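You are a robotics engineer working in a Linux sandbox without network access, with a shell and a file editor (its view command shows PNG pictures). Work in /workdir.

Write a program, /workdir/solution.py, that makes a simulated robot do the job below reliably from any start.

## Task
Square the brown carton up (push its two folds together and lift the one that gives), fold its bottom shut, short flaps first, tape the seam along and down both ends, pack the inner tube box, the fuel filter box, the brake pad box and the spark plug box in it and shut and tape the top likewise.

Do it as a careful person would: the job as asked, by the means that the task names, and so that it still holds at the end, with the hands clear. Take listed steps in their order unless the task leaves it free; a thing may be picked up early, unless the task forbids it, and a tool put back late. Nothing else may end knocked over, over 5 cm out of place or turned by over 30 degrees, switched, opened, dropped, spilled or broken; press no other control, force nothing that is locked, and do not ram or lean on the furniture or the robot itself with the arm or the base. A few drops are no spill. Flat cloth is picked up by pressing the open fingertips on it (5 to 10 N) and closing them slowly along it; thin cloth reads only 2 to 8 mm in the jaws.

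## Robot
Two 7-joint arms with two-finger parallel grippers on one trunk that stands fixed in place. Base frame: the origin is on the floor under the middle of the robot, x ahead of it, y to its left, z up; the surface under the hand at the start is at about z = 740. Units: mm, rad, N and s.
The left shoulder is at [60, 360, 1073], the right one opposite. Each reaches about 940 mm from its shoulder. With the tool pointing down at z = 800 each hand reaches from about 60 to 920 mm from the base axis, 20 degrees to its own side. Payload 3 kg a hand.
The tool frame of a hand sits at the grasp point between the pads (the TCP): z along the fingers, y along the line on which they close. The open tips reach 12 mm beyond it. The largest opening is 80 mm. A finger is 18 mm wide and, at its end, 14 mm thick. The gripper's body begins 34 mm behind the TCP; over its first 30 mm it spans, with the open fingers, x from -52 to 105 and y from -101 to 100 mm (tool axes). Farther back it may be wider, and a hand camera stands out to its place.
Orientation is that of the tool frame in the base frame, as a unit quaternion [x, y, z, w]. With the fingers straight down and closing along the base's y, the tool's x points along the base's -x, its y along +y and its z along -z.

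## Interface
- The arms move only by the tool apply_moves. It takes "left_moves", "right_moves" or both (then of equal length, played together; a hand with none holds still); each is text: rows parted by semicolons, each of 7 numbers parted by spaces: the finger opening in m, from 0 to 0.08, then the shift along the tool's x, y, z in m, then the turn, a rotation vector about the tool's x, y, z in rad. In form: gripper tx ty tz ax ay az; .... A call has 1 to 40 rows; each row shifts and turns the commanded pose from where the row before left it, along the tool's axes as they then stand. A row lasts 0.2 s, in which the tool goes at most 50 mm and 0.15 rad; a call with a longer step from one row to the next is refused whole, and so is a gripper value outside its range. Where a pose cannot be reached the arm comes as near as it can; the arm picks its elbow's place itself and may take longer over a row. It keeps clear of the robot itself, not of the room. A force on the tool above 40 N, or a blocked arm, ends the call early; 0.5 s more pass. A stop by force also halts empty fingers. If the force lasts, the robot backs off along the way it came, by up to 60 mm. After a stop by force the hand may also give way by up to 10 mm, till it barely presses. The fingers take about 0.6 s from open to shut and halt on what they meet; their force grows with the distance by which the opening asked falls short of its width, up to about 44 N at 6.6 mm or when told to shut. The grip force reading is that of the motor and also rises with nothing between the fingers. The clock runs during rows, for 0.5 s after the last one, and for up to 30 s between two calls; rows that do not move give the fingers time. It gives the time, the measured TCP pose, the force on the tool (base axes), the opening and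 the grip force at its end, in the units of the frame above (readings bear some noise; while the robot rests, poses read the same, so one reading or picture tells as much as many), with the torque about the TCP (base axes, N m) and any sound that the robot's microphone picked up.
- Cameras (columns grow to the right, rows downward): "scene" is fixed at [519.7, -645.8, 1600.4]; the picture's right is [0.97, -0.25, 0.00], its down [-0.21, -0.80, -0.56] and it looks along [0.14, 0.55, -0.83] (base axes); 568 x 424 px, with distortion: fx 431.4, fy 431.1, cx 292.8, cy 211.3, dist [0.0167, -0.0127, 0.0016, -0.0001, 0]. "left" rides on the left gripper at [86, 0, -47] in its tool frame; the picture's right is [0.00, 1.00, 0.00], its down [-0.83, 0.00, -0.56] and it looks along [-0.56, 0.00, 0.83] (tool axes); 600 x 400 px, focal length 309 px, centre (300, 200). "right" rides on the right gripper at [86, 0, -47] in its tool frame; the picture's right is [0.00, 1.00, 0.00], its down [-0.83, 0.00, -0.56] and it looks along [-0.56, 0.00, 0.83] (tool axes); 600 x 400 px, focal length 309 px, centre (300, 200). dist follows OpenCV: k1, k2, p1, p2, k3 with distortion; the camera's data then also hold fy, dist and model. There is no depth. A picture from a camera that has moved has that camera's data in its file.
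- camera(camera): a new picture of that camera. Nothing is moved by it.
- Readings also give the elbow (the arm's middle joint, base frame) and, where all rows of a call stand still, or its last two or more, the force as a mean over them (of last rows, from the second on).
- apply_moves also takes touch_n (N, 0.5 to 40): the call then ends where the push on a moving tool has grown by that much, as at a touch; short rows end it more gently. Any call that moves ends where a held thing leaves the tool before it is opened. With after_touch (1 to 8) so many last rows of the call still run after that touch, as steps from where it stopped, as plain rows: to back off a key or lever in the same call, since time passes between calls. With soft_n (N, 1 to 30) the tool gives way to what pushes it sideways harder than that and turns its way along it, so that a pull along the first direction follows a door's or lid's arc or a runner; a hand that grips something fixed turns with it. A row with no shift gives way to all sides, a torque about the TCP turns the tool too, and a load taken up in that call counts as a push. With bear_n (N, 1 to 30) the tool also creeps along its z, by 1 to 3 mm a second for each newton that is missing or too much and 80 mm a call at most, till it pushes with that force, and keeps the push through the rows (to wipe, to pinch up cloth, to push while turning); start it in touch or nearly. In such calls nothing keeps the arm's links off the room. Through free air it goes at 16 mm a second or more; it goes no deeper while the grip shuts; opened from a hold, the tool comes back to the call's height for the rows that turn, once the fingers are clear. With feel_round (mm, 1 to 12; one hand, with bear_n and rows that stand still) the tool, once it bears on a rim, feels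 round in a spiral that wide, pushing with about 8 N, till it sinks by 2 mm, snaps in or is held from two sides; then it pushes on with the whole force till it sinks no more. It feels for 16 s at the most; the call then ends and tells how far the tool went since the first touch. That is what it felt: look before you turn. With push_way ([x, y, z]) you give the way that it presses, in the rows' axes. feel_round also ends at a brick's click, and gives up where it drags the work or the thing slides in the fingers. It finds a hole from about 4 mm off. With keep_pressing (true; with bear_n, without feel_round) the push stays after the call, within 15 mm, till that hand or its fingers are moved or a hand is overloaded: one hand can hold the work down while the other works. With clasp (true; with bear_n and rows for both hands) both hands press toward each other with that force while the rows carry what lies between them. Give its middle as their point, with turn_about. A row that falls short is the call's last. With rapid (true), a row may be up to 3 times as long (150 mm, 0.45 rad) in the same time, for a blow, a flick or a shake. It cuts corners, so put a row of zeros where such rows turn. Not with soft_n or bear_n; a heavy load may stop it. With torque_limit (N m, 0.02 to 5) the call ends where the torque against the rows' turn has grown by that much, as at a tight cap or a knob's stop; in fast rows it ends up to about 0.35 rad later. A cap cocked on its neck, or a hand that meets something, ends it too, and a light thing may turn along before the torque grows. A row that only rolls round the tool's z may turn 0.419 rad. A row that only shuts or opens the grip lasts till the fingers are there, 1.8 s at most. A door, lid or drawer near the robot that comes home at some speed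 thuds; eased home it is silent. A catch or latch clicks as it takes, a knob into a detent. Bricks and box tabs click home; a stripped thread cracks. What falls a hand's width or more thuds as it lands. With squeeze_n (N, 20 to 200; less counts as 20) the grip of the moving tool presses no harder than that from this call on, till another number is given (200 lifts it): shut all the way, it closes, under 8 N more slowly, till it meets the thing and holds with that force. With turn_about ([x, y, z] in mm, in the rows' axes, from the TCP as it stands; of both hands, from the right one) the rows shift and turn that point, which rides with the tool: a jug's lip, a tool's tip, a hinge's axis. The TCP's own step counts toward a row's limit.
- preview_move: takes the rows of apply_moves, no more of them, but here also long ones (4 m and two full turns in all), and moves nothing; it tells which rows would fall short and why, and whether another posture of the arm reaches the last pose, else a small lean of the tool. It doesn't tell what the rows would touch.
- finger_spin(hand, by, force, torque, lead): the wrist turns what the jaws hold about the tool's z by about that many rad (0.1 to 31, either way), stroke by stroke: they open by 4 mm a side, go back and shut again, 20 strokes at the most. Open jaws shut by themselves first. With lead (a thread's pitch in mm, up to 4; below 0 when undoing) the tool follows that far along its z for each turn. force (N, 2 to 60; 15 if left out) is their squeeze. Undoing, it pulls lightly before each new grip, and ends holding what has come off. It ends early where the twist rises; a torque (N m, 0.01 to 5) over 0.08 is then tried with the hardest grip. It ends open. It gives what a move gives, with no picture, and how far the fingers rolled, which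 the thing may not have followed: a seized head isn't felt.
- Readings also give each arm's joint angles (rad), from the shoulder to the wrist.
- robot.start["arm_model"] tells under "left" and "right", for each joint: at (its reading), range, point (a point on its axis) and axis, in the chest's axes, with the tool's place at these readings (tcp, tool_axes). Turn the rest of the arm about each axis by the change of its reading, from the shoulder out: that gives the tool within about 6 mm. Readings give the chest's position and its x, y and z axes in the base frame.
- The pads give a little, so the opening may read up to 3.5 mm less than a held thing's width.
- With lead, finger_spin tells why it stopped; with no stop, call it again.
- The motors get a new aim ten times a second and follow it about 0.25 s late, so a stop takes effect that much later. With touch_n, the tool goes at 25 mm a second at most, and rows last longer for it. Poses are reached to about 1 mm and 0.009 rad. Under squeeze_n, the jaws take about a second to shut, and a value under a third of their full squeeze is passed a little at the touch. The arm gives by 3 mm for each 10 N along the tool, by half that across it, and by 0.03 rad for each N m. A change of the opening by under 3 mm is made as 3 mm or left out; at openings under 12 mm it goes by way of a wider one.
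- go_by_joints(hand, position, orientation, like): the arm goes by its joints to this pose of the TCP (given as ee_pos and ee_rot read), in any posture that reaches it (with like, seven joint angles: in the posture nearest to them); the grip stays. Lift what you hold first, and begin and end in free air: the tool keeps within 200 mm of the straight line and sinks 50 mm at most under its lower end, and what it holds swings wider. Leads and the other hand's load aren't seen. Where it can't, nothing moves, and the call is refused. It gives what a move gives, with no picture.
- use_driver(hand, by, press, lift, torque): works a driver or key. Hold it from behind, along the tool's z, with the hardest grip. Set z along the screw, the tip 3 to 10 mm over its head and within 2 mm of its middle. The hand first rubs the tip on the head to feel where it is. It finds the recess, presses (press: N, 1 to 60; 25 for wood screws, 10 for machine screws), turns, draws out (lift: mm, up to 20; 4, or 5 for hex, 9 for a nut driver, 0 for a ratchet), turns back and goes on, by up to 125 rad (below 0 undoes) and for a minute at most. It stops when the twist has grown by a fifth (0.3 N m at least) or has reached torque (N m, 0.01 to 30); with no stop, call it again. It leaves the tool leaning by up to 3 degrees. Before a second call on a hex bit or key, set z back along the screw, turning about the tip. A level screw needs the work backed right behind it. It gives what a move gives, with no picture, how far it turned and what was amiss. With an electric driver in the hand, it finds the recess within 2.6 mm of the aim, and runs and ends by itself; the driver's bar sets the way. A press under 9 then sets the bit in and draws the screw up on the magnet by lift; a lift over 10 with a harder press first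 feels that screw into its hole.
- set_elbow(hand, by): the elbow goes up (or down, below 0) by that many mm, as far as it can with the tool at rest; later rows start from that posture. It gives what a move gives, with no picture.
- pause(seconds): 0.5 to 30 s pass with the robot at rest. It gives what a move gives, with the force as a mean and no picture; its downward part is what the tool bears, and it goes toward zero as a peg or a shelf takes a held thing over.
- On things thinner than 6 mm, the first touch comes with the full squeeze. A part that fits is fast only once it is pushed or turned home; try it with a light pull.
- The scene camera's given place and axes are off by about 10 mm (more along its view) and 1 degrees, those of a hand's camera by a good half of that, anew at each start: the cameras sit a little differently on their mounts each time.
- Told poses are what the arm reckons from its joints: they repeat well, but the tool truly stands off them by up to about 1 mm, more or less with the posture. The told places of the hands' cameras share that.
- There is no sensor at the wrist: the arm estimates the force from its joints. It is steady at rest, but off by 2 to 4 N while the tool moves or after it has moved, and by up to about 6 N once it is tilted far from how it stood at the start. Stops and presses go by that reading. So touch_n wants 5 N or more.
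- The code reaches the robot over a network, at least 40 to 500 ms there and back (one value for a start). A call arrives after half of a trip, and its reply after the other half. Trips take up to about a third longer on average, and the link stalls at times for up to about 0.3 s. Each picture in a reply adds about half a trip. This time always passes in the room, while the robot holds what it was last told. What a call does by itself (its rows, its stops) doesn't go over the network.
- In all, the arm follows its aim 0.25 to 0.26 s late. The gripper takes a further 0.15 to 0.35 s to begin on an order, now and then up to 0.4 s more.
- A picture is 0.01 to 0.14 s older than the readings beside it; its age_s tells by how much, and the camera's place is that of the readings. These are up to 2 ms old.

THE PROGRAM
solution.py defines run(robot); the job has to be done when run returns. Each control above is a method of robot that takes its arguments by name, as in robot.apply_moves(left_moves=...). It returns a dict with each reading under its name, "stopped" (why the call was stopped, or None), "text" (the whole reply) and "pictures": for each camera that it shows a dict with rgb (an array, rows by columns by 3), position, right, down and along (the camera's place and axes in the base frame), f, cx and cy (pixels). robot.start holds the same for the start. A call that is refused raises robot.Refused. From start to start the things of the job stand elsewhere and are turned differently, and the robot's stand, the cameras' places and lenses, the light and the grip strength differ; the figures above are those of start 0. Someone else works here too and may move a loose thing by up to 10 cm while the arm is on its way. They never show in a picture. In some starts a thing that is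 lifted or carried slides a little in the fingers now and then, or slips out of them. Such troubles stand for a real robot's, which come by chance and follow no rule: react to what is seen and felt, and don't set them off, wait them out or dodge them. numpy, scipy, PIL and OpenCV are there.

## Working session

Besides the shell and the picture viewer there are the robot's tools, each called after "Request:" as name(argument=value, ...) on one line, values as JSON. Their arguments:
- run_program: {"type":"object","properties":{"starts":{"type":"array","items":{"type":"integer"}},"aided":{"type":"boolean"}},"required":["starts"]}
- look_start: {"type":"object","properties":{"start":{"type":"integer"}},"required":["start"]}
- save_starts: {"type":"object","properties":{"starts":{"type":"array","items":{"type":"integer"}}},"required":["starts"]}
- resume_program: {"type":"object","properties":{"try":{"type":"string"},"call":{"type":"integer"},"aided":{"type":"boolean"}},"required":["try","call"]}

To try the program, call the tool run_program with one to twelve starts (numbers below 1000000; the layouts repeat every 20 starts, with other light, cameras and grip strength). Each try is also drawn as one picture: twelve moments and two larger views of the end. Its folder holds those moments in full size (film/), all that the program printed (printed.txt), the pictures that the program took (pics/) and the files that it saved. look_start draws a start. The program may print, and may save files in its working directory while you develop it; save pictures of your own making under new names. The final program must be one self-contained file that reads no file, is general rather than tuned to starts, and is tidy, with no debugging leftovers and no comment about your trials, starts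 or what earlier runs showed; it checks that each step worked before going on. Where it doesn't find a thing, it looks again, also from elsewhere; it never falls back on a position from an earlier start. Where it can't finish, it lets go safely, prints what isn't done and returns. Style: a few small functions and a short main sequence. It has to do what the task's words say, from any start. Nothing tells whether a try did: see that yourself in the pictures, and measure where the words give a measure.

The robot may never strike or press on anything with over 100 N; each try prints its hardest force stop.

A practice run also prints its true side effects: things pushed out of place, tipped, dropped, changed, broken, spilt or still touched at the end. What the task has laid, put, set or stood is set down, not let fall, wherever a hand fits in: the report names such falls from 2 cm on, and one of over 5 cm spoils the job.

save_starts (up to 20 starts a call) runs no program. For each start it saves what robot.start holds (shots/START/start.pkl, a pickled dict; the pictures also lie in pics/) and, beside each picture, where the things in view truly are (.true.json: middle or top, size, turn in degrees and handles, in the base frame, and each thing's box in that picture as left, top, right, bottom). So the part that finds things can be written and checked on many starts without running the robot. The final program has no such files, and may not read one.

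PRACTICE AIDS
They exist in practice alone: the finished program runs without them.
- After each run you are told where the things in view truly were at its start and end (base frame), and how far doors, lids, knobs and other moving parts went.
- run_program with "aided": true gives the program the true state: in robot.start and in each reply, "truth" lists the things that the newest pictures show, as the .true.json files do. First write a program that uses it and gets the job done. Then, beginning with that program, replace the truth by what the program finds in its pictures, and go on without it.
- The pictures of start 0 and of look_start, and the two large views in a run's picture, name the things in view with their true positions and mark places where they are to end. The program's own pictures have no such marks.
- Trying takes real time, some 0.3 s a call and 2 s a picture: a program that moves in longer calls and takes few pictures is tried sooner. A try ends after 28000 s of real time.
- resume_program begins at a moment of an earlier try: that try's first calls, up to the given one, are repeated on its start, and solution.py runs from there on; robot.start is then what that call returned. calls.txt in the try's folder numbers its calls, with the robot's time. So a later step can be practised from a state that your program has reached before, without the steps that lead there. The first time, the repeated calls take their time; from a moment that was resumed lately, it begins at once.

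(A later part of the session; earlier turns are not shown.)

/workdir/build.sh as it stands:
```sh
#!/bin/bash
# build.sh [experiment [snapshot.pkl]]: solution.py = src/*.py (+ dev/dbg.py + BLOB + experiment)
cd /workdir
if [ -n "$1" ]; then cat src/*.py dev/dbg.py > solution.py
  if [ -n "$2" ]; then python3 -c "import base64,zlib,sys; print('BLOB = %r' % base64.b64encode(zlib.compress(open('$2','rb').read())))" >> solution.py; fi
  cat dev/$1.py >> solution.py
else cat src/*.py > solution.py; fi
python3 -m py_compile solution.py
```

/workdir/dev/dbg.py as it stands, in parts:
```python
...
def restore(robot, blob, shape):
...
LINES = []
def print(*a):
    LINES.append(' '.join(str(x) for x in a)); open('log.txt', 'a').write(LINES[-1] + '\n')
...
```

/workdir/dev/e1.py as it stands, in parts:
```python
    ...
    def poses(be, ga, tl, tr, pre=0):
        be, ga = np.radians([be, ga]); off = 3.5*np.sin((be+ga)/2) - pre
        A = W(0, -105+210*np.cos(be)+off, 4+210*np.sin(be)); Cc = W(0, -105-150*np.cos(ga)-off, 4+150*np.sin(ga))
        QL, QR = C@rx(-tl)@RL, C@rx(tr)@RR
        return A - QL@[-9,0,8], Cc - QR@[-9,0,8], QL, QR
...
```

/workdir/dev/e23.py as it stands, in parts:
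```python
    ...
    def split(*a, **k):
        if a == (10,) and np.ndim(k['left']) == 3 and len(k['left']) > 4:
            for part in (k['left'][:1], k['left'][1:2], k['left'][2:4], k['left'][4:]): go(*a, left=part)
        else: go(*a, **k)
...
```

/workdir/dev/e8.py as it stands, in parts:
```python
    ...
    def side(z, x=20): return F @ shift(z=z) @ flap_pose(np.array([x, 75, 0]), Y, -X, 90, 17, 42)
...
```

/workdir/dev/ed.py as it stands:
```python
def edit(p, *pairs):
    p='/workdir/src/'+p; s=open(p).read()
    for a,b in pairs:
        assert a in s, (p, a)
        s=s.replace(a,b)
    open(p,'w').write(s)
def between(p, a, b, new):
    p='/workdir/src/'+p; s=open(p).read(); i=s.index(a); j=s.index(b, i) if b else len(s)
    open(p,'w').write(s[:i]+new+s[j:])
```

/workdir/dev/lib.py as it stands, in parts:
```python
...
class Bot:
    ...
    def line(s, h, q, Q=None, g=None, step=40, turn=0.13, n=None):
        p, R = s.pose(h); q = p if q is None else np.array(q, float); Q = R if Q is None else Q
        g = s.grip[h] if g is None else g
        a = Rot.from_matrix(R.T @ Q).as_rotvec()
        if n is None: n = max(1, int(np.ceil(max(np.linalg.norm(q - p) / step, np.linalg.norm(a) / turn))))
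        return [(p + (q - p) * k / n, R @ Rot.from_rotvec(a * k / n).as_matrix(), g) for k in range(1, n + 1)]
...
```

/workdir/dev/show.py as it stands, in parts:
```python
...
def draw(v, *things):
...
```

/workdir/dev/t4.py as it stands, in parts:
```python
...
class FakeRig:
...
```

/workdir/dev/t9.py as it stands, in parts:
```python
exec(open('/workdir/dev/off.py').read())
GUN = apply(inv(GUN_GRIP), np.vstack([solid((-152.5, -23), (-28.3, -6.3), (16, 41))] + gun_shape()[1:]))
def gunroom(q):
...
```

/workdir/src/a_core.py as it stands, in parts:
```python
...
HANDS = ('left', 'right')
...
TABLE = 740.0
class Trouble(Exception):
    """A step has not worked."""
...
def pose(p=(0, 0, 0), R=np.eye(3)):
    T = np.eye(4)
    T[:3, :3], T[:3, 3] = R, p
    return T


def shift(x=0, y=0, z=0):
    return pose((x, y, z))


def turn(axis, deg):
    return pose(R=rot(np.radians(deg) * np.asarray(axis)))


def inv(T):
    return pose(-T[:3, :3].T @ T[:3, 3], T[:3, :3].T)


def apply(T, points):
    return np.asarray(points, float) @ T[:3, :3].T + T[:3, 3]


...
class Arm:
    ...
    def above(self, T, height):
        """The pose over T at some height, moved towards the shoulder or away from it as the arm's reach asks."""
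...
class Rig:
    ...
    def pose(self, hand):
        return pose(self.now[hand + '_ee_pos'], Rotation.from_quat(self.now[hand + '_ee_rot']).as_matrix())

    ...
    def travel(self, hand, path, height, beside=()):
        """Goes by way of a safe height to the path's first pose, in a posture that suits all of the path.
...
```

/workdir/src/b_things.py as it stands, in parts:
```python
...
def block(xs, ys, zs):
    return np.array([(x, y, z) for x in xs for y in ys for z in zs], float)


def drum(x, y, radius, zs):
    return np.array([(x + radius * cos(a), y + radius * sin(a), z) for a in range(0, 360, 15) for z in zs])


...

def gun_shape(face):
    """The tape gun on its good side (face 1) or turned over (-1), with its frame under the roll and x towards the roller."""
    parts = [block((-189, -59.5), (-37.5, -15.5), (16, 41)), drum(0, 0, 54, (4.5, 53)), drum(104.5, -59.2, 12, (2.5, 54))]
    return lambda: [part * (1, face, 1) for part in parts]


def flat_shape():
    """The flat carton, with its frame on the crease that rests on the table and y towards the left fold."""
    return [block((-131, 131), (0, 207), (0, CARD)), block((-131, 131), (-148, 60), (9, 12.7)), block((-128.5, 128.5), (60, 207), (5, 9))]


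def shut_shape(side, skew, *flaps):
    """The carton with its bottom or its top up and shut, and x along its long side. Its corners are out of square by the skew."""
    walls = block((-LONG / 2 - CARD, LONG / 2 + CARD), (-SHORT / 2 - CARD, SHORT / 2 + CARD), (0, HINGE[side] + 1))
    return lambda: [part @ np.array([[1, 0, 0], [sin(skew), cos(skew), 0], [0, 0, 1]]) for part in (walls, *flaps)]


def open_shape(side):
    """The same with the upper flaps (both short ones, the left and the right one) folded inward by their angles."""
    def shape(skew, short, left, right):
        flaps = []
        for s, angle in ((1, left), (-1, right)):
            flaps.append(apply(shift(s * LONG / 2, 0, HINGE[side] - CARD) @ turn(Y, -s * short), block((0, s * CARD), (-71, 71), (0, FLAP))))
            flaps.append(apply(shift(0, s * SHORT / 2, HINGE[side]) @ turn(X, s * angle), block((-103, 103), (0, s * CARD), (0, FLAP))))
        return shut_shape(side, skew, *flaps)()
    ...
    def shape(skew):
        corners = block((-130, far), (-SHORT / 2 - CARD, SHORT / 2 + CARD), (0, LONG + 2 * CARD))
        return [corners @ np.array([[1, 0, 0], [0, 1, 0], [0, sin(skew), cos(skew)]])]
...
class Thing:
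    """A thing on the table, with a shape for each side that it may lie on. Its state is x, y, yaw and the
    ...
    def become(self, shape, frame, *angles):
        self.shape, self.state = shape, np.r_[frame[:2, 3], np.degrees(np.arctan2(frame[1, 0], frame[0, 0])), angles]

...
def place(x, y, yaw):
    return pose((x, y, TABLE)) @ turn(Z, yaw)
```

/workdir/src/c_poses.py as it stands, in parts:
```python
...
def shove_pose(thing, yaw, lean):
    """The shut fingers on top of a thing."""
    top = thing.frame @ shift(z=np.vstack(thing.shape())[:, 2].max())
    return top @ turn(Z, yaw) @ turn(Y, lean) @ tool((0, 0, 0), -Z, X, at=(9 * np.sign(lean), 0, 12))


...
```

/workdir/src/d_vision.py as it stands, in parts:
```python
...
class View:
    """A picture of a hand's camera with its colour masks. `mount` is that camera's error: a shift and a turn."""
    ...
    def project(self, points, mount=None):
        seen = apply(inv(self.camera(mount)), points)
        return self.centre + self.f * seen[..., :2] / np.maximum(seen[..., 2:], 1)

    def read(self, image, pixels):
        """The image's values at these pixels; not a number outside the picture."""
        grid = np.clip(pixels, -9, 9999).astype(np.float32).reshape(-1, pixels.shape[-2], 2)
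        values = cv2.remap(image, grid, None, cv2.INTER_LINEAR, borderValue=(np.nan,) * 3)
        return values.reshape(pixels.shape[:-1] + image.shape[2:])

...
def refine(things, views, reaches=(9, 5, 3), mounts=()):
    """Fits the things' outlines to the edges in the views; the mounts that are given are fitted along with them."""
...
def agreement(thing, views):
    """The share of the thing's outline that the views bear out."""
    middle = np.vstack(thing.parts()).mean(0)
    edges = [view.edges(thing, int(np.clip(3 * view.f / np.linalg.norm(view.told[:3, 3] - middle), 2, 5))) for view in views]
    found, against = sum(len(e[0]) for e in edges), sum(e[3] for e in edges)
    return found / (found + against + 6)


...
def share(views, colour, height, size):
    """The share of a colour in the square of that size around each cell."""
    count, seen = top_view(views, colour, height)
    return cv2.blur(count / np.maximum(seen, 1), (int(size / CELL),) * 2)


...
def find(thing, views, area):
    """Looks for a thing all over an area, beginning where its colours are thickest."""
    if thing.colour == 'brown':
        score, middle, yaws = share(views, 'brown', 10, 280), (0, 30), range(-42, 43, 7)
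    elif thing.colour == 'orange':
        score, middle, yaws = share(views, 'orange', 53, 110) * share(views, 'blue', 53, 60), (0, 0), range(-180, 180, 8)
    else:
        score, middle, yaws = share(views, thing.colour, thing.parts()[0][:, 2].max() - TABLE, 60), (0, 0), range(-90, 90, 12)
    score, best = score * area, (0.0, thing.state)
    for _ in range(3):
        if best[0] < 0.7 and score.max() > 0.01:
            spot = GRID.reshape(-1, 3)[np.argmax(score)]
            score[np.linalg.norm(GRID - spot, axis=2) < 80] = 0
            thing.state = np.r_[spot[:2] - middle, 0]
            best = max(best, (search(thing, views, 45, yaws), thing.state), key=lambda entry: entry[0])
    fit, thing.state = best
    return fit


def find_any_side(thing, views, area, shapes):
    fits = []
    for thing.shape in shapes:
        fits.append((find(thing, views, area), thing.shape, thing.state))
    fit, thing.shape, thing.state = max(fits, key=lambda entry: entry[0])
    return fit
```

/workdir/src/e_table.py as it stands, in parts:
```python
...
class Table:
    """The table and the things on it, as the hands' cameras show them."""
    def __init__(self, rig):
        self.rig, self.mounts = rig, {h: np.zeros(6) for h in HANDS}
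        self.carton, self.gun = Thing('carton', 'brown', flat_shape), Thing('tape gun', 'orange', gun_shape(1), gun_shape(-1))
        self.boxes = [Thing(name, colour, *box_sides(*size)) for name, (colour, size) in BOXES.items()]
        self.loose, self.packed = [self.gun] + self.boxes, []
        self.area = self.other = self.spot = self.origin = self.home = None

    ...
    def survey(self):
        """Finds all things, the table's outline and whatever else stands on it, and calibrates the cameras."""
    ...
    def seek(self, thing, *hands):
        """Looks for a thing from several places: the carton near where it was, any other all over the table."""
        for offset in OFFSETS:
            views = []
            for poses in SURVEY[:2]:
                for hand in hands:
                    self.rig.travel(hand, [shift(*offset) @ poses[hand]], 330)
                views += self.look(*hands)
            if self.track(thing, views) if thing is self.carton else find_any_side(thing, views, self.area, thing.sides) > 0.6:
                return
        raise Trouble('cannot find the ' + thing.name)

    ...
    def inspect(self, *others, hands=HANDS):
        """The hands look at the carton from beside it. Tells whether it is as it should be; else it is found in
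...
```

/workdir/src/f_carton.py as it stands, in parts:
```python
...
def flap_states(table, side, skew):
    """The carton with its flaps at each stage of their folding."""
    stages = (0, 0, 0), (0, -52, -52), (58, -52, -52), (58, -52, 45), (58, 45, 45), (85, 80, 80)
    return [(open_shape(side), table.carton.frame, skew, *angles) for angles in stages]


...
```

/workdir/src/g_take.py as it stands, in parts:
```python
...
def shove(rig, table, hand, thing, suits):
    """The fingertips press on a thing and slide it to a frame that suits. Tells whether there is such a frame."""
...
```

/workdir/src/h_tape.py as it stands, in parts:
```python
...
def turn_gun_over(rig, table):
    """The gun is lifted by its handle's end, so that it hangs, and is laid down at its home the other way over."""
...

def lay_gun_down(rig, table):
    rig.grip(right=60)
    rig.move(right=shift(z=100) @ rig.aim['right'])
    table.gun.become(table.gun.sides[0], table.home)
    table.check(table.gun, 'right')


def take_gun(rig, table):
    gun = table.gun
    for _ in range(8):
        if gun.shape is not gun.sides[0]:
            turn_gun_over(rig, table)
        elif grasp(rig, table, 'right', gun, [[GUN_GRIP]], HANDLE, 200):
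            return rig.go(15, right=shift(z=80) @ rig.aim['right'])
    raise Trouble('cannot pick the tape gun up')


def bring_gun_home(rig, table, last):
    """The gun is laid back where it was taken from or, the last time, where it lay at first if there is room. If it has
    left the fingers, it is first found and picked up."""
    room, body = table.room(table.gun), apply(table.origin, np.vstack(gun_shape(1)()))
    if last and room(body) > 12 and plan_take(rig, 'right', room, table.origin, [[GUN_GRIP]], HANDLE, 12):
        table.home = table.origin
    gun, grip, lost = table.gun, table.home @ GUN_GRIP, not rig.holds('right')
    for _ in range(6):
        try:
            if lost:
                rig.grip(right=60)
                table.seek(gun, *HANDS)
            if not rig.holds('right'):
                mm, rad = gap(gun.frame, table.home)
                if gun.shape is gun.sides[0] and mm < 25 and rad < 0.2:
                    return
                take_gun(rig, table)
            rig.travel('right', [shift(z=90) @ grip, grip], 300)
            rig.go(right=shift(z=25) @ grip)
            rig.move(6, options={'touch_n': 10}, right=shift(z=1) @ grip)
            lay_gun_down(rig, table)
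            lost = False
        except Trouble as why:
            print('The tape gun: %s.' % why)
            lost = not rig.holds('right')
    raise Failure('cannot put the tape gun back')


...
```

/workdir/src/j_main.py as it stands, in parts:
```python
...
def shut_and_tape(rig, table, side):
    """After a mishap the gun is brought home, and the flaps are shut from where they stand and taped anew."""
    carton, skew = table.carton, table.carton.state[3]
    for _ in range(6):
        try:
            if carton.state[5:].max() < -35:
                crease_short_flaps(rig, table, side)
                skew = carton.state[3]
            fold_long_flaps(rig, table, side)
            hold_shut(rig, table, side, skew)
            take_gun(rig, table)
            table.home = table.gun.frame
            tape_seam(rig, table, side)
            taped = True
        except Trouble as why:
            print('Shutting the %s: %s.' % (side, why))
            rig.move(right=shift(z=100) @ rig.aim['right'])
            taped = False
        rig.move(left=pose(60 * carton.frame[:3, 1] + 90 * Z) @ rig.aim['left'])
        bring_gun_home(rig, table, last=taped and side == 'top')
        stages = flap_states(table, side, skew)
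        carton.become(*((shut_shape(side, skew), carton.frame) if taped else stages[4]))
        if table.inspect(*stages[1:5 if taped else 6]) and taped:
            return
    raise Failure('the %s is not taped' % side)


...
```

Request:
resume_program(try="089_start122", call=80, aided=true)

```text
start 122: the program ran to its end; ended at 243 s after 52 calls; force stops 0; side effects: pc carton back bottom is still touched; pc carton front bottom is still touched; picture: runs/093_start122/film.png
truly, at the start (base frame, mm): brown carton middle [527.0, -66.0, 742.0], turned -93.0 degrees; inner tube box middle [639.0, 152.0, 762.0], turned 21.0 degrees; brown carton inside top [478.0, -63.0, 818.0], turned -93.0 degrees; fuel filter box middle [365.0, 144.0, 760.0], turned 107.0 degrees; brake pad box middle [503.0, 235.0, 751.0], turned 24.0 degrees; spark plug box middle [467.0, 138.0, 753.0], turned -35.0 degrees; brown carton back wall middle [518.0, -216.0, 751.0], turned to 178.0 degrees (shut 90.0, open 0.0); brown carton back bottom flap middle [424.0, -210.0, 751.0], turned to 0.0 degrees (shut 90.0, open 0.0); brown carton back top flap middle [612.0, -221.0, 751.0], turned to 0.0 degrees (shut 90.0, open 0.0); brown carton front bottom flap middle [433.0, -60.0, 742.0], turned to 0.0 degrees (shut 90.0, open 0.0); brown carton left wall middle [529.0, -36.0, 748.0], turned to 2.0 degrees (shut 90.0, open 0.0); brown carton front top flap middle [621.0, -72.0, 742.0], turned to 0.0 degrees (shut 90.0, open 0.0); brown carton left bottom flap middle [439.0, -30.0, 748.0], turned to 0.0 degrees (shut 90.0, open 0.0); blue tape gun middle [554.0, -452.0, 769.0], turned 0.0 degrees; brown carton left top flap middle [619.0, -41.0, 748.0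], turned to 0.0 degrees (shut 90.0, open 0.0); leaflet middle [869.0, -82.0, 873.0], turned -101.0 degrees
truly, at the end (base frame, mm): brown carton middle [528.0, -125.0, 871.0], turned -154.0 degrees; inner tube box middle [639.0, 152.0, 762.0], turned 21.0 degrees; brown carton inside top [562.0, -194.0, 921.0], turned -154.0 degrees; fuel filter box middle [365.0, 144.0, 760.0], turned 107.0 degrees; brake pad box middle [503.0, 235.0, 751.0], turned 24.0 degrees; spark plug box middle [467.0, 138.0, 753.0], turned -35.0 degrees; brown carton right bottom flap middle [498.0, -227.0, 923.0], turned to 89.7 degrees (shut 90.0, open 0.0); brown carton back bottom flap middle [573.0, -232.0, 927.0], turned to 90.0 degrees (shut 90.0, open 0.0); brown carton right wall middle [463.0, -243.0, 871.0], turned to 87.4 degrees (shut 90.0, open 0.0); brown carton front bottom flap middle [545.0, -160.0, 927.0], turned to 90.0 degrees (shut 90.0, open 0.0); brown carton back wall middle [590.0, -266.0, 871.0], turned to 92.6 degrees (shut 90.0, open 0.0); brown carton left bottom flap middle [620.0, -164.0, 923.0], turned to 89.7 degrees (shut 90.0, open 0.0); brown carton right top flap middle [463.0, -243.0, 782.0], turned to 0.0 degrees (shut 90.0, open 0.0); brown carton left wall middle [655.0, -149.0, 871.0], turned to 87.4 degrees (shut 90.0, open 0.0); brown carton back top flap middle [589.0, -265.0, 778.0], turned to 2.5 degrees (shut 90.0, open 0.0); brown carton front top flap middle [528.0, -125.0, 778.0], turned to -0.5 degrees (shut 90.0, open 0.0)
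truly, parts that move: brown carton back wall turns from 90 (shut) to 0 (open) degrees: 178 at the start, 92.5 to 178 on the way, 92.6 at the end; brown carton back bottom flap turns from 90 (shut) to 0 (open) degrees: 0 at the start, -54.8 to 90 on the way, 90 at the end; brown carton back top flap turns from 90 (shut) to 0 (open) degrees: 0 at the start, -0.2 to 2.6 on the way, 2.5 at the end; brown carton front bottom flap turns from 90 (shut) to 0 (open) degrees: 0 at the start, -54.9 to 90 on the way, 90 at the end; brown carton left wall turns from 90 (shut) to 0 (open) degrees: 2 at the start, 2 to 87.5 on the way, 87.4 at the end; brown carton front top flap turns from 90 (shut) to 0 (open) degrees: 0 at the start, -0.5 to 3.4 on the way, -0.5 at the end; brown carton left bottom flap turns from 90 (shut) to 0 (open) degrees: 0 at the start, 0 to 89.7 on the way, 89.7 at the end; brown carton left top flap turns from 90 (shut) to 0 (open) degrees: 0 at the start, 0 to 0 on the way, 0 at the end
 #17 l[ -9  36 216] c[11.5 83.5] y-155.0 bbf=81 btf=2 fbf=74 lbf=89 lw=87 rbf=90 | L[2.6 5.  7.6] R[ 2.7 -1.3  4.6] hh40
 #18 l[-10  71 318] c[11.9 84.5] y-155.0 bbf=80 fbf=24 ftf=2 lbf=89 lw=87 rbf=90 | L[ 0.  -0.2  2.3] R[1.8 1.3 5.6] 
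== fold_long_flaps bottom done at call 18 t=221
 #19 l[-10  71 387] c[11.9 84.5] y-155.0 bbf=80 fbf=24 ftf=2 lbf=89 lw=87 rbf=90 | L[ 1.7 -0.8  1.9] R[1.5 1.1 5.5] 
 #22 l[-59 122 305] c[11.9 84.5] y-155.0 bbf=80 fbf=24 ftf=2 lbf=89 lw=87 rbf=90 | L[0.4 0.5 2.9] R[1.3 1.3 5.8] 
 #23 l[-59 122 256] c[11.9 84.5] y-155.0 bbf=80 fbf=24 ftf=2 lbf=89 lw=87 rbf=90 | L[1.5 1.1 3.2] R[1.1 1.7 6.1] 
 #24 l[-59  38 251] c[10.6 83.9] y-154.0 bbf=81 fbf=24 ftf=2 lbf=89 lw=87 rbf=90 | L[1.3 0.6 1.8] R[0.6 1.1 5.8] hh37
 #25 l[-59  20 239] c[10.6 83.9] y-154.0 bbf=81 fbf=41 lbf=89 lw=87 rbf=90 | L[0.9 2.3 3.8] R[1.  1.1 5.7] hh32
 #26 l[-59   0 216] c[10.2 83. ] y-154.0 bbf=81 fbf=74 lbf=89 lw=87 rbf=90 | L[0.3 4.  6.8] R[ 0.7 -0.7  5.3] hh20
 #27 l[-59  -3 203] c[ 9.4 81.2] y-154.0 bbf=90 btf=3 fbf=90 lbf=90 lw=87 rbf=90 | L[ 3.1  0.8 15. ] R[0.1 2.5 0.6] hh11
 #28 r[ 45 -91 287] c[ 9.8 82.1] y-154.0 bbf=90 btf=2 fbf=90 lbf=90 lw=87 rbf=90 | L[ 3.1  1.4 14.9] R[2.5 2.6 0.6] 
 #29 r[ -19 -246  289] c[ 9.8 82.1] y-154.0 bbf=90 btf=2 fbf=90 lbf=90 lw=87 rbf=90 | L[ 2.1  0.7 15.5] R[ 0.7  2.  -0.6] 
  #30 t=242 see carton True 0.92 was [ 552.3 -204.    23.9] is [ 556.8 -192.9   27.8] true [ 559. -196. -154.] bbf=90 btf=2 fbf=90 lbf=90 lw=87 rbf=90
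== hold_shut bottom done at call 30 t=242
```

```bash
cd /workdir && python3 - <<'EOF'
exec(open('/workdir/dev/ed.py').read())
between('b_things.py', "def gun_shape(", "def flat_shape(", '''def gun_shape(roll=0, spin=0, height=29):
    """The tape gun, with its frame under the roll's middle and x towards the roller. Unturned, it lies on its good side."""
    parts = [drum(0, 0, 54, (-24.5, 24)), block((-189, -59.5), (-37.5, -15.5), (-13, 12)), drum(104.5, -59.2, 12, (-26.5, 25))]
    parts = [apply(shift(z=height) @ turn(X, roll) @ turn(Z, spin), part) for part in parts]
    return lambda: parts


def gun_sides():
    """The gun on its good side, turned over, and standing on either edge."""
    return gun_shape(), gun_shape(180, 0, 27), gun_shape(-90, -21.2, 54), gun_shape(90, 6.5, 59)


''')
edit('c_poses.py', ("np.vstack(thing.shape())[:, 2].max())", "thing.shape()[0][:, 2].max())"))
edit('e_table.py', ("gun_shape(1), gun_shape(-1))", "*gun_sides())"),
 ("self.rig.travel(hand, [shift(*offset) @ poses[hand]], 330)", "self.rig.travel(hand, [self.rig.arm[hand].above(shift(*offset) @ poses[hand], 0)], 330)"))
edit('d_vision.py', ("""    if thing.colour == 'brown':
        score, middle, yaws = share(views, 'brown', 10, 280), (0, 30), range(-42, 43, 7)
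    elif thing.colour == 'orange':
        score, middle, yaws = share(views, 'orange', 53, 110) * share(views, 'blue', 53, 60), (0, 0), range(-180, 180, 8)
    else:
        score, middle, yaws = share(views, thing.colour, thing.parts()[0][:, 2].max() - TABLE, 60), (0, 0), range(-90, 90, 12)
""", """    top = thing.shape()[0][:, 2].max()
    if thing.colour == 'brown':
        score, middle, yaws = share(views, 'brown', top, 280), (0, 30), range(-42, 43, 7)
    elif thing.colour == 'orange':
        score, middle, yaws = share(views, 'orange', top, 110) * (share(views, 'blue', 40, 200) > 0.02), (0, 0), range(-180, 180, 8)
    else:
        score, middle, yaws = share(views, thing.colour, top, 60), (0, 0), range(-90, 90, 12)
"""))
edit('h_tape.py', ("np.vstack(gun_shape(1)())", "np.vstack(gun_shape()())"),
("""def lay_gun_down(""", """def lay_gun_flat(rig, table):
    \"\"\"The gun stands on its edge. The fingertips on its roll draw it sideways until it lies.\"\"\"
    gun = table.gun
    if not shove(rig, table, 'right', gun, lambda frame: abs((inv(gun.frame) @ frame)[1, 3]) > 60):
        raise Trouble('there is no room to lay the tape gun flat')
    table.seek(gun, *HANDS)


def lay_gun_down("""),
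("""        if gun.shape is not gun.sides[0]:
            turn_gun_over(rig, table)
""", """        if gun.shape in gun.sides[2:]:
            lay_gun_flat(rig, table)
        elif gun.shape is gun.sides[1]:
            turn_gun_over(rig, table)
"""))
edit('j_main.py', ("""        bring_gun_home(rig, table, last=taped and side == 'top')
        stages = flap_states(table, side, skew)
        carton.become(*((shut_shape(side, skew), carton.frame) if taped else stages[4]))
""", """        stages = flap_states(table, side, skew)
        carton.become(*((shut_shape(side, skew), carton.frame) if taped else stages[4]))
        bring_gun_home(rig, table, last=taped and side == 'top')
"""))
import re,glob
for f in glob.glob('/workdir/dev/*.py'):
    s=open(f).read()
    if 'gun_shape(1)' in s: open(f,'w').write(s.replace('gun_shape(1)','gun_shape()')); print(f)
EOF
cat dev/t1.py; head -30 dev/t4.py; cat runs/089_start131/pics/383_left.json
```

```text
/workdir/dev/fake.py
exec(open('/workdir/dev/off.py').read())
import sys
def draw(views, things, out):
    ims = []
    for v in views:
        im = np.clip(v.rgb[:, :, ::-1], 0, 255).astype(np.uint8).copy()
        for t in things:
            w, n = v.outline(t.parts())
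            if len(w):
                for p in v.project(w @ np.vstack(t.parts())): cv2.circle(im, tuple(np.round(p).astype(int)), 0, (0, 0, 255), 1)
                for p in v.edges(t, 2)[2]: cv2.circle(im, tuple(np.round(p).astype(int)), 0, (0, 255, 255), 1)
        ims.append(im)
    while len(ims) % 2: ims.append(0 * im)
    cv2.imwrite(out, np.vstack([np.hstack(ims[i:i + 2]) for i in range(0, len(ims), 2)]))
def true_state(T, name):
    if name == 'carton':
        if 'brown carton' in T: c = T['brown carton']; yaw = c['yaw'] + 90; return np.r_[apply(place(*c['centre'][:2], yaw), (0, -105, 0))[:2], yaw]
        return np.full(3, np.nan)
    t = T.get(name if name != 'gun' else 'blue tape gun'); return np.r_[t['centre'][:2], t['yaw']] if t else np.full(3, np.nan)
def survey_set(f):
    d = pickle.load(open(f, 'rb')); mounts = {h: np.zeros(6) for h in HANDS}
    return [View(p, mounts[p['hand']]) for p in d['pics']], mounts, d['truth']
if __name__ == '__main__':
  for f in sorted(glob.glob('/workdir/runs/*/survey.pkl')):
    if len(sys.argv) > 1 and not any('start%s/' % a in f for a in sys.argv[1:]): continue
    t0 = time.time(); views, mounts, T = survey_set(f)
    things = [Thing('carton', 'brown', flat_shape, 0, 0, 0), Thing('gun', 'orange', gun_shape, 0, 0, 0)] + [Thing(n, c, box_shape(*s), 0, 0, 0) for n, (c, s) in BOXES.items()]
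    bare, area = table_top(views); fits = []
    for t in things:
        fits.append(find(t, views, area)); area = area & ~grown(footprint(t.parts()), 10 if t.colour != 'orange' else 30)
    t1 = time.time()
    refine(things, views, (12, 8, 5, 3), list(mounts.values()))
    line = f[-19:-11]
    for t, fit in zip(things, fits):
        e = t.state - true_state(T, t.name); e[2] = (e[2] + 90) % 180 - 90
        line += ' | %4.1f %4.1f %4.1f %2.0f/%2.0f' % (*e, fit * 99, 99 * agreement(t, views))
    print(line, '| %.1f %.1f' % (t1 - t0, time.time() - t1)); 
    if len(sys.argv) > 1: print(mounts); draw(views, things, '/workdir/v/a.png')
__name__ = 'x'; exec(open('/workdir/dev/t1.py').read())
import os
class FakeRig:
    def __init__(s, pics): s.pics = list(pics); s.robot = s; s.arm = ARM
    def move(s, *a, **k): pass
    def camera(s, camera): return {'pictures': {camera: s.pics.pop(0)}}
    def joints(s, h): return Q0[h]
def tables():
    out = {}
    for f in sorted(glob.glob('/workdir/runs/0[56][50]_*/survey.pkl')):
        n = int(f.split('start')[1][:2]) - 20; c = '/workdir/dev/table%d.pkl' % n
        t = Table(FakeRig(pickle.load(open(f, 'rb'))['pics']))
        if os.path.exists(c):
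            st, t.area, t.other = pickle.load(open(c, 'rb'))
            for th, s in zip([t.carton] + t.loose, st): th.state = s
        else:
            t.survey(); pickle.dump(([th.state for th in [t.carton] + t.loose], t.area, t.other), open(c, 'wb'))
        out[n] = t; t.origin = t.home = t.gun.frame
    return out
def sketch(t, extra=(), scale=1.4):
    im = np.zeros((*GRID.shape[:2], 3), np.uint8); im[t.area] = (70, 60, 20)
    def pts(P, col):
        c = np.clip(np.round((P[:, :2] - GRID[0, 0, :2]) / CELL).astype(int), 0, np.array(t.area.shape) - 1); im[tuple(c.T)] = col
    pts(t.other, (255, 255, 255)); im[footprint(t.carton.parts())] = (60, 100, 140)
    for P, col in extra: pts(P, col)
    for th, col in zip(t.loose, ((0, 128, 255), (255, 80, 0), (0, 200, 0), (0, 0, 255), (0, 255, 255))): im[footprint(th.parts())] = col
    return cv2.resize(im[::-1, ::-1][20:190, 30:270], None, fx=scale, fy=scale, interpolation=cv2.INTER_NEAREST)
{"position": [499.5, -38.8, 1188.6], "right": [0.0014, 1.0, -0.0028], "down": [0.9443, -0.0004, 0.3294], "along": [0.3294, -0.003, -0.9442], "f": 308.9, "cx": 300.0, "cy": 200.0, "age_s": 0.134}
```

```bash
cd /workdir && cat > dev/t8.py <<'EOF'
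exec(open('/workdir/dev/t4.py').read())
import json
def load(run, names, mounts):
    out = []
    for n in names:
        p = json.load(open('/workdir/runs/%s/pics/%s.json' % (run, n))); p['rgb'] = cv2.imread('/workdir/runs/%s/pics/%s.png' % (run, n))[:, :, ::-1]
        out.append(View(p, mounts[n.split('_')[1]]))
    return out
d = pickle.load(open('/workdir/runs/089_start131/snap_332.pkl', 'rb'))
gun = Thing('tape gun', 'orange', *gun_sides())
for names in (['383_left', '384_right', '387_left', '388_right'], ['391_left', '392_right', '395_left', '396_right']):
    views = load('089_start131', names, d['mounts'])
    for gun.shape in gun.sides:
        t0 = time.time(); print('%.2f' % find(gun, views, d['area']), gun.state, '%.1f' % (time.time() - t0))
    find_any_side(gun, views, d['area'], gun.sides)
    if names[0] == '383_left': draw(views, [gun], '/workdir/v/a.png')
for f in sorted(glob.glob('/workdir/runs/0[56][50]_*/survey.pkl')):
    n = int(f.split('start')[1][:2]) - 20; st = pickle.load(open('/workdir/dev/table%d.pkl' % n, 'rb'))[0]
    t = Table(FakeRig(pickle.load(open(f, 'rb'))['pics'])); t.survey()
    print(n, '%.1f' % max(np.abs(a.state - b).max() for a, b in zip([t.carton] + t.loose, st)), end='; ')
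EOF
cat dev/off.py; python3 dev/t8.py
```

```text
import glob, pickle, time
for f in sorted(glob.glob('/workdir/src/*.py')): exec(open(f).read())
np.set_printoptions(precision=2, suppress=True, linewidth=220)
def start(n): return pickle.load(open(f'/workdir/shots/{n}/start.pkl', 'rb'))
S0 = start(0); ARM = {h: Arm(S0, h) for h in HANDS}
Q0 = {h: np.array(S0[h + '_joint angles']) for h in HANDS}
def best(h, path, tries=20):
    arm = ARM[h]; rng = np.random.default_rng(0); found = []; b = (-9, None, None)
    for seed in rng.uniform([-1.2, -0.3, -1.2, 1, -2, 0.2, -3.6], [1.2, 1.2, 1.2, 2.8, 2, 2.5, 2], (tries, 7)):
        q = arm.solve(path[0], seed)
        if q is not None and all(np.abs(q - o).max() > 0.25 for o in found):
            found.append(q); e, q1 = arm.follow(q, path[1:])
            if e > b[0]: b = (e, q, q1)
    return b
HP = hand_points(80); HP = HP[HP[:, 2] > -105][::2]
def skeleton(h, q, jaw=80):
    T, P, A = ARM[h].forward(q)
    return {'fore': ARM[h].forearm(P, A), 'wrist': hand_balls(T)[:3], 'hand': np.c_[apply(T, HP), np.zeros(len(HP))]}
def apart(ql, qr):
    L, R = skeleton('left', ql), skeleton('right', qr)
    return sorted((round((cdist(a[:, :3], b[:, :3]) - a[:, 3:] - b[:, 3]).min()), na, nb) for na, a in L.items() for nb, b in R.items())
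0.44 [ 644.95 -265.75   33.74] 2.6
0.46 [ 646.8  -264.91   52.78] 2.7
0.83 [ 658.   -284.09   32.93] 0.8
0.65 [ 657.15 -287.45   30.7 ] 2.6
0.54 [ 645.04 -265.86   32.68] 2.5
0.50 [ 672.43 -308.1    33.24] 2.6
0.89 [ 658.9  -285.7    32.79] 0.8
0.74 [ 657.14 -286.28   31.44] 0.8
0 0.0; 1 0.0; 2 0.1; 3 0.2; 4 0.3; 5 0.0; 6 0.0; 7 0.0; 8 0.0; 9 0.1; 10 0.0; 11 0.1; 12 0.1; 13 0.0; 14 0.0; 15 0.0; 16 0.0; 17 0.0; 18 0.0; 19 0.0; 
```

View /workdir/v/a.png

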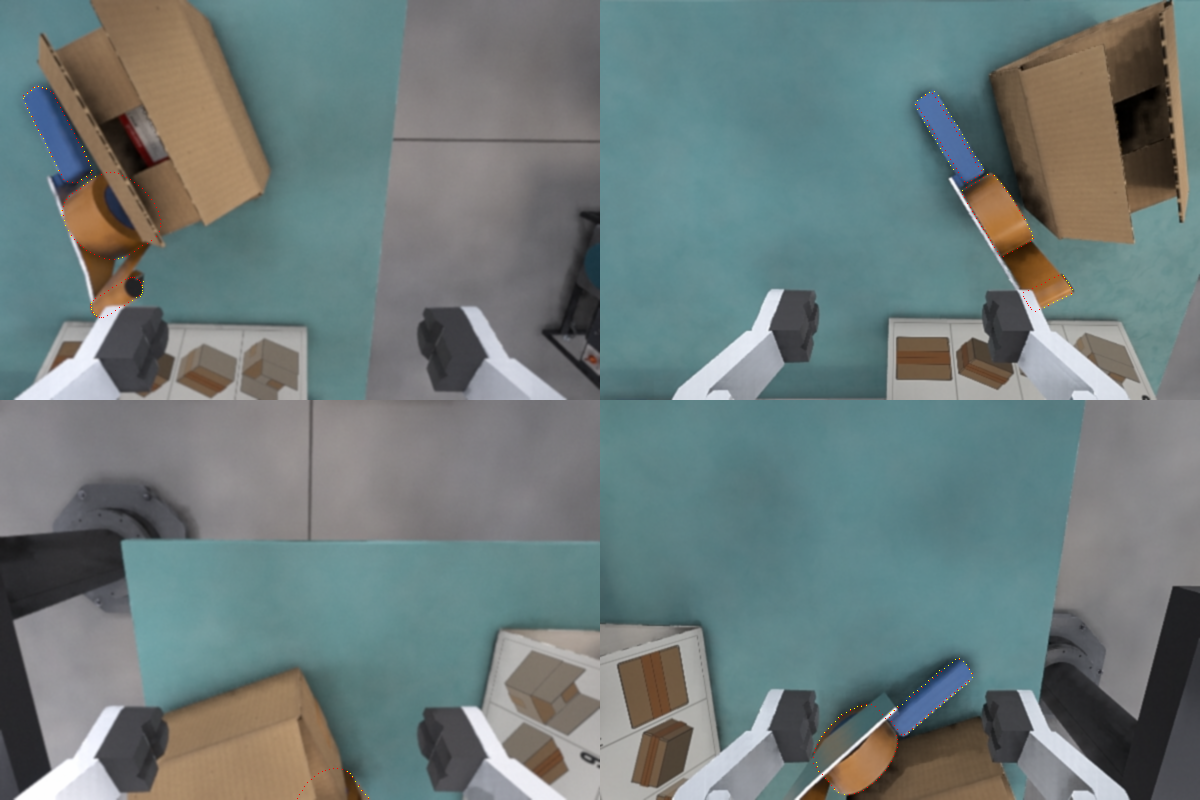

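```bash
cd /workdir && cat > dev/e24.py <<'EOF'
def run(robot):
    rig, table = restore(robot, BLOB, open_shape('top'))
    rig.aim = {h: rig.pose(h) for h in HANDS}; carton = table.carton
    try:
        stages = flap_states(table, 'top', -1.7); carton.become(*stages[4])
        bring_gun_home(rig, table, False)
        table.inspect(*stages[1:6])
        shut_and_tape(rig, table, 'top')
    except Exception: print('Error', traceback.format_exc()[-300:])
    builtins.print('\n'.join(l[:170] for l in LINES if 'rip' not in l and ' tw ' not in l))
EOF
./build.sh e24 runs/089_start131/snap_332.pkl
```

```text
(no output)
```

Request:
resume_program(try="089_start131", call=335, aided=true)

```text
start 131: the program ran to its end; ended at 1001 s after 160 calls; force stops 2, the hardest at 40 N; side effects: none; picture: runs/094_start131/film.png
truly, at the start (base frame, mm): brown carton middle [638.0, -264.0, 742.0], turned -91.0 degrees; inner tube box middle [611.0, -56.0, 762.0], turned -63.0 degrees; brown carton inside top [588.0, -263.0, 818.0], turned -91.0 degrees; fuel filter box middle [752.0, -12.0, 760.0], turned -83.0 degrees; brake pad box middle [481.0, 16.0, 751.0], turned 33.0 degrees; spark plug box middle [504.0, -85.0, 753.0], turned -136.0 degrees; brown carton back bottom flap middle [542.0, -413.0, 751.0], turned to 0.0 degrees (shut 90.0, open 0.0); brown carton back wall middle [636.0, -414.0, 751.0], turned to 178.0 degrees (shut 90.0, open 0.0); brown carton left bottom flap middle [548.0, -233.0, 748.0], turned to 0.0 degrees (shut 90.0, open 0.0); brown carton front bottom flap middle [544.0, -263.0, 742.0], turned to 0.0 degrees (shut 90.0, open 0.0); brown carton left wall middle [638.0, -234.0, 748.0], turned to 2.0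 degrees (shut 90.0, open 0.0); blue tape gun middle [658.0, -611.0, 769.0], turned 22.0 degrees; brown carton back top flap middle [730.0, -415.0, 751.0], turned to 0.0 degrees (shut 90.0, open 0.0); brown carton left top flap middle [728.0, -235.0, 748.0], turned to 0.0 degrees (shut 90.0, open 0.0)
truly, at the end (base frame, mm): brown carton middle [509.0, -103.0, 797.0], turned 18.0 degrees; brown carton front top flap middle [521.0, -139.0, 853.0], turned to 90.3 degrees (shut 90.0, open 0.0); brown carton left top flap middle [471.0, -195.0, 849.0], turned to 90.0 degrees (shut 90.0, open 0.0); brown carton right top flap middle [602.0, -154.0, 849.0], turned to 90.0 degrees (shut 90.0, open 0.0); brown carton back top flap middle [552.0, -210.0, 853.0], turned to 90.3 degrees (shut 90.0, open 0.0); brown carton back wall middle [564.0, -246.0, 797.0], turned to 92.5 degrees (shut 90.0, open 0.0); blue tape gun middle [659.0, -610.0, 769.0], turned 22.0 degrees; brown carton left wall middle [435.0, -209.0, 797.0], turned to 87.5 degrees (shut 90.0, open 0.0); brown carton right wall middle [638.0, -141.0, 797.0], turned to 87.5 degrees (shut 90.0, open 0.0); brown carton back bottom flap middle [552.0, -210.0, 742.0], turned to 90.0 degrees (shut 90.0, open 0.0); leaflet middle [978.0, -231.0, 873.0], turned -91.0 degrees
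truly, parts that move: brown carton back bottom flap turns from 90 (shut) to 0 (open) degrees: 0 at the start, -56.5 to 90.3 on the way, 90 at the end; brown carton back wall turns from 90 (shut) to 0 (open) degrees: 178 at the start, 66.6 to 178 on the way, 92.5 at the end; brown carton left bottom flap turns from 90 (shut) to 0 (open) degrees: 0 at the start, 0 to 90 on the way, 89.7 at the end; brown carton front bottom flap turns from 90 (shut) to 0 (open) degrees: 0 at the start, -55 to 90.3 on the way, 90 at the end; brown carton left wall turns from 90 (shut) to 0 (open) degrees: 2 at the start, 2 to 113.4 on the way, 87.5 at the end; brown carton back top flap turns from 90 (shut) to 0 (open) degrees: 0 at the start, -86 to 90.3 on the way, 90.3 at the end; brown carton left top flap turns from 90 (shut) to 0 (open) degrees: 0 at the start, 0 to 90.5 on the way, 90 at the end; brown carton front top flap turns from 90 (shut) to 0 (open) degrees: 0 at the start, -76 to 90.3 on the way, 90.3 at the end
e [ 540.5 -186.    22. ] bbf=90 btf=90 fbf=90 ftf=90 lbf=90 ltf=90 lw=88 rtf=90
== hold_shut top done at call 41 t=757
  #43 t=762 see tape True 0.81 was [ 702.2 -623.1   22.3] is [ 701.5 -623.9   22.2] true [ 671. -644.   22.   29.    0.] 
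== take_gun  done at call 47 t=769
   #48 t=771 heard: thud / stopped in row 5 (right hand): the held thing left the tool; the commanded pose is now the measured one
Shutting the top: stopped in row 5 (right hand): the held thing left the tool; the commanded pose is now the measured one.
  #65 t=803 see tape True 0.81 was [ 630.8 -705.   -75.3] is [ 620.9 -705.6  -76.9] true [ 611. -744.   87.   27.  175.] 
== take_gun  done at call 69 t=810
   #70 t=811 stopped in row 5 (right hand): the held thing left the tool; the commanded pose is now the measured one
The tape gun: stopped in row 5 (right hand): the held thing left the tool; the commanded pose is now the measured one.
  #81 t=839 see tape True 0.95 was [ 424.8 -644.5  107.1] is [ 417.6 -637.9  106.7] true [ 424. -683.  106.   27.  176.] 
  #90 t=865 see tape True 0.83 was [ 701.5 -623.9   22.2] is [ 706.7 -624.1   22.7] true [ 675. -646.   22.   29.    0.] 
== turn_gun_over  done at call 90 t=865
  #92 t=868 see tape True 0.80 was [ 706.7 -624.1   22.7] is [ 705.7 -625.    22.8] true [ 675. -646.   22.   29.    0.] 
== take_gun  done at call 96 t=875
  #102 t=883 see tape True 0.80 was [ 701.5 -623.9   22.2] is [ 701.  -625.2   22.7] true [ 670. -646.   22.   29.    0.] 
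== bring_gun_home  done at call 102 t=883
  #106 t=890 see carton True 0.96 was [ 539.1 -185.6   21.2] is [ 536.8 -177.1   16.3   -4.3   58.5   45.2   45.3] true [ 535.5 -177.    16. ] bbf=90 btf=43 fbf=90 ftf=44
== fold_long_flaps top done at call 114 t=912
  #122 t=927 see carton True 0.94 was [ 536.8 -177.1   16.3] is [ 533.4 -175.9   17.2] true [ 535. -177.   17.] bbf=90 btf=90 fbf=90 ftf=90 lbf=90 ltf=90 lw=88 rtf=90
== hold_shut top done at call 122 t=927
  #124 t=931 see tape True 0.81 was [ 701.  -625.2   22.7] is [ 700.8 -625.3   22.7] true [ 670. -646.   22.   29.    0.] 
== take_gun  done at call 128 t=938
   #146 t=974 heard: snap
== tape_seam top done at call 149 t=980
  #156 t=993 see tape True 0.81 was [ 690.7 -589.1   21.7] is [ 690.  -589.3   22.2] true [ 659. -610.   22.   29.    0.] 
== bring_gun_home  done at call 156 t=993
  #160 t=1001 see carton True 0.97 was [ 533.4 -175.9   17.2] is [ 537.8 -174.4   18.4] true [ 536.5 -175.    18. ] bbf=90 btf=90 ftf=90 ltf=90 lw=88 rtf=90
```

```bash
cd /workdir && head -14 runs/094_start131/log.txt | cut -c1-200; ls runs/094_start131/pics | grep png | tr '\n' ' '
```

```text
  #11 t=698 see tape True 0.77 was [ 749.4 -379.7   28.6] is [ 749.8 -380.5   28.9] true [ 720. -405.   28.   29.    0.] 
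== take_gun  done at call 15 t=705
  #21 t=713 see tape True 0.81 was [ 700.7 -622.9   22. ] is [ 702.2 -623.1   22.3] true [ 671. -644.   22.   29.    0.] 
== bring_gun_home False done at call 21 t=713
  #25 t=720 see carton True 0.94 was [ 548.1 -194.1   25.8] is [ 543.5 -187.6   20.6   -4.1   56.9   44.8   46.3] true [ 542.  -187.5   21. ] bbf=90 btf=43 fbf=90 ftf=44 lbf=90 ltf=88 lw=88
== fold_long_flaps top done at call 33 t=742
  #41 t=757 see carton True 0.94 was [ 543.5 -187.6   20.6] is [ 539.1 -185.6   21.2] true [ 540.5 -186.    22. ] bbf=90 btf=90 fbf=90 ftf=90 lbf=90 ltf=90 lw=88 rtf=90
== hold_shut top done at call 41 t=757
  #43 t=762 see tape True 0.81 was [ 702.2 -623.1   22.3] is [ 701.5 -623.9   22.2] true [ 671. -644.   22.   29.    0.] 
== take_gun  done at call 47 t=769
   #48 t=771 heard: thud / stopped in row 5 (right hand): the held thing left the tool; the commanded pose is now the measured one
Shutting the top: stopped in row 5 (right hand): the held thing left the tool; the commanded pose is now the measured one.
  #65 t=803 see tape True 0.81 was [ 630.8 -705.   -75.3] is [ 620.9 -705.6  -76.9] true [ 611. -744.   87.   27.  175.] 
== take_gun  done at call 69 t=810
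386_left.png 387_right.png 390_left.png 391_right.png 393_right.png 404_right.png 407_left.png 408_right.png 425_right.png 427_right.png 438_left.png 439_right.png 442_left.png 443_right.png 450_right.png 459_left.png 460_right.png 463_left.png 464_right.png 467_right.png 476_right.png 478_right.png 489_right.png 492_left.png 493_right.png 509_right.png 512_right.png 519_scene.png 521_scene.png 523_scene.png 527_scene.png 529_scene.png 531_scene.png 533_scene.png 535_scene.png 537_scene.png 544_right.png 547_left.png 548_right.png 
```

```bash
cd /workdir && python3 - <<'EOF'
s=open('dev/t8.py').read()
open('dev/t8.py','w').write(s[:s.index("d = pickle.load")])
EOF
cat > dev/t9.py <<'EOF'
exec(open('/workdir/dev/t8.py').read())
d = pickle.load(open('/workdir/runs/089_start131/snap_332.pkl', 'rb'))
gun = Thing('tape gun', 'orange', *gun_sides())
for names in (['438_left', '439_right', '442_left', '443_right'], ['450_right']):
    views = load('094_start131', names, d['mounts'])
    for gun.shape in gun.sides:
        t0 = time.time(); print('%.2f' % find(gun, views, d['area']), gun.state, '%.1f' % (time.time() - t0))
views = load('094_start131', ['439_right', '443_right', '450_right', '460_right'], d['mounts'])
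gun.shape = gun.sides[1]; find(gun, views[:3], d['area']); draw(views, [gun], '/workdir/v/a.png')
EOF
python3 dev/t9.py; sed -n '430,456p' runs/094_start131/calls.txt | tr '\n' ';'
```

```text
0.68 [ 630.76 -705.04  -75.26] 1.9
0.55 [ 631.12 -705.51  -49.13] 1.9
0.34 [ 653.58 -692.5   -50.03] 1.3
0.39 [ 633.99 -670.36  -49.03] 1.3
0.00 [ 633.99 -670.36  -49.03] 0.0
0.00 [ 633.99 -670.36  -49.03] 0.0
0.00 [ 633.99 -670.36  -49.03] 0.0
0.00 [ 633.99 -670.36  -49.03] 0.0
430 873.1 s apply_moves;431 875.0 s apply_moves;432 877.8 s apply_moves;433 879.0 s apply_moves;434 880.6 s apply_moves;435 882.1 s apply_moves;436 883.4 s apply_moves;437 883.5 s camera;438 885.8 s apply_moves;439 889.8 s apply_moves;440 889.9 s camera;441 890.1 s camera;442 892.4 s apply_moves;443 894.0 s apply_moves;444 895.0 s apply_moves;445 899.2 s apply_moves;446 900.2 s apply_moves;447 902.2 s apply_moves;448 908.8 s apply_moves;449 911.6 s apply_moves;450 913.4 s apply_moves;451 916.3 s go_by_joints;452 917.8 s apply_moves;453 918.8 s apply_moves;454 923.4 s apply_moves;455 924.6 s apply_moves;456 926.6 s apply_moves;
```

View /workdir/v/a.png

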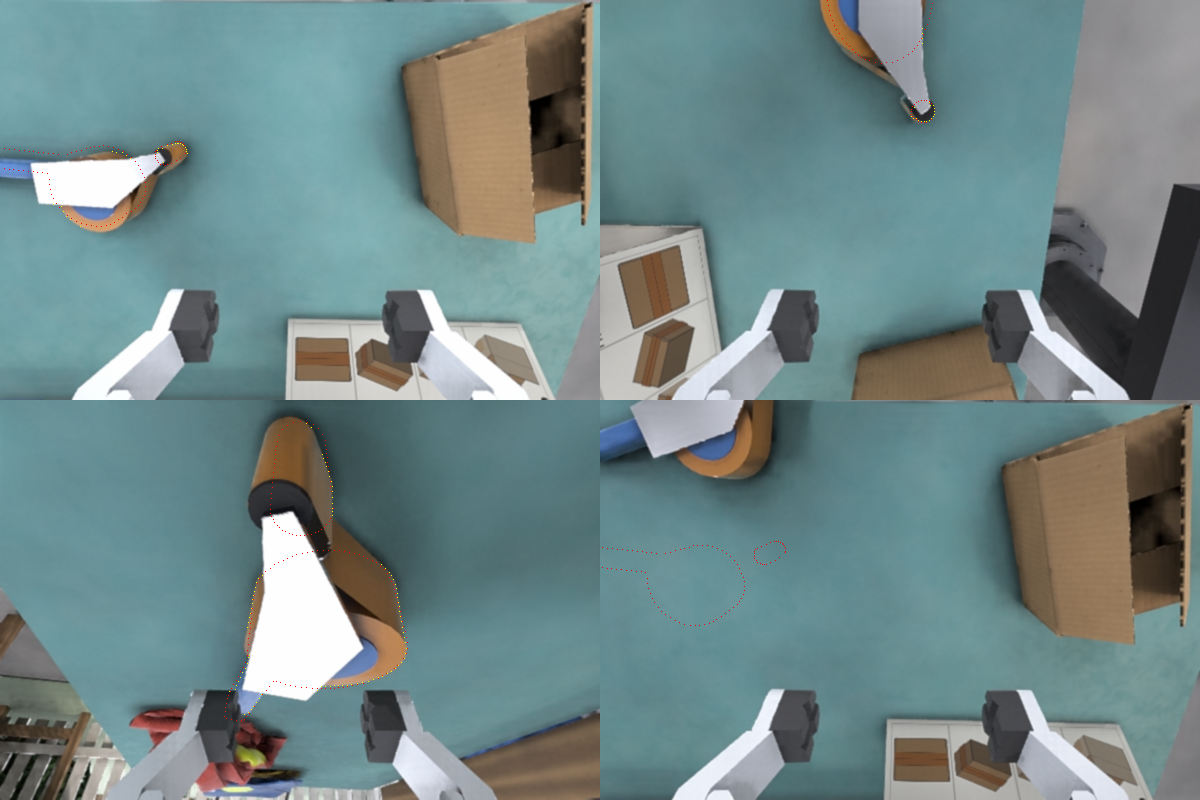

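```bash
cd /workdir && cat > dev/t9.py <<'EOF'
exec(open('/workdir/dev/t8.py').read())
d = pickle.load(open('/workdir/runs/089_start131/snap_332.pkl', 'rb'))
gun = Thing('tape gun', 'orange', *gun_sides()); gun.shape = gun.sides[1]
views = load('094_start131', ['439_right', '443_right', '450_right'], d['mounts'])
T = place(611, -744, 87) @ shift(38.5, -9); gun.become(gun.shape, T); print(gun.state)
refine([gun], views); print(gun.state, agreement(gun, views))
ims = []
for v in (views[0], views[2]):
    g = np.stack(np.meshgrid(np.arange(-120, 140, 0.4), np.arange(-90, 70, 0.4), [0.]), -1)[:, :, 0] * (1, -1, 1) + (0, 0, 56)
    im = np.nan_to_num(v.read(v.rgb, v.project(apply(gun.frame, g))))[:, :, ::-1].astype(np.uint8).copy()
    for x in range(-120, 140, 20): cv2.line(im, (int((x + 120) / .4), 0), (int((x + 120) / .4), 400), (0, 0, 255) if x == 0 else (90, 90, 90), 1); cv2.putText(im, str(x), (int((x + 120) / .4), 395), 0, .35, (0, 255, 255))
    for y in range(-80, 70, 20): cv2.line(im, (0, int((y + 90) / .4)), (650, int((y + 90) / .4)), (0, 0, 255) if y == 0 else (90, 90, 90), 1); cv2.putText(im, str(y), (0, int((y + 90) / .4)), 0, .35, (0, 255, 255))
    ims.append(im)
cv2.imwrite('/workdir/v/a.png', np.hstack(ims))
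EOF
python3 dev/t9.py
```

```text
[ 622.   -706.02   87.  ]
[ 622.03 -707.06   87.06] 0.736318407960199
```

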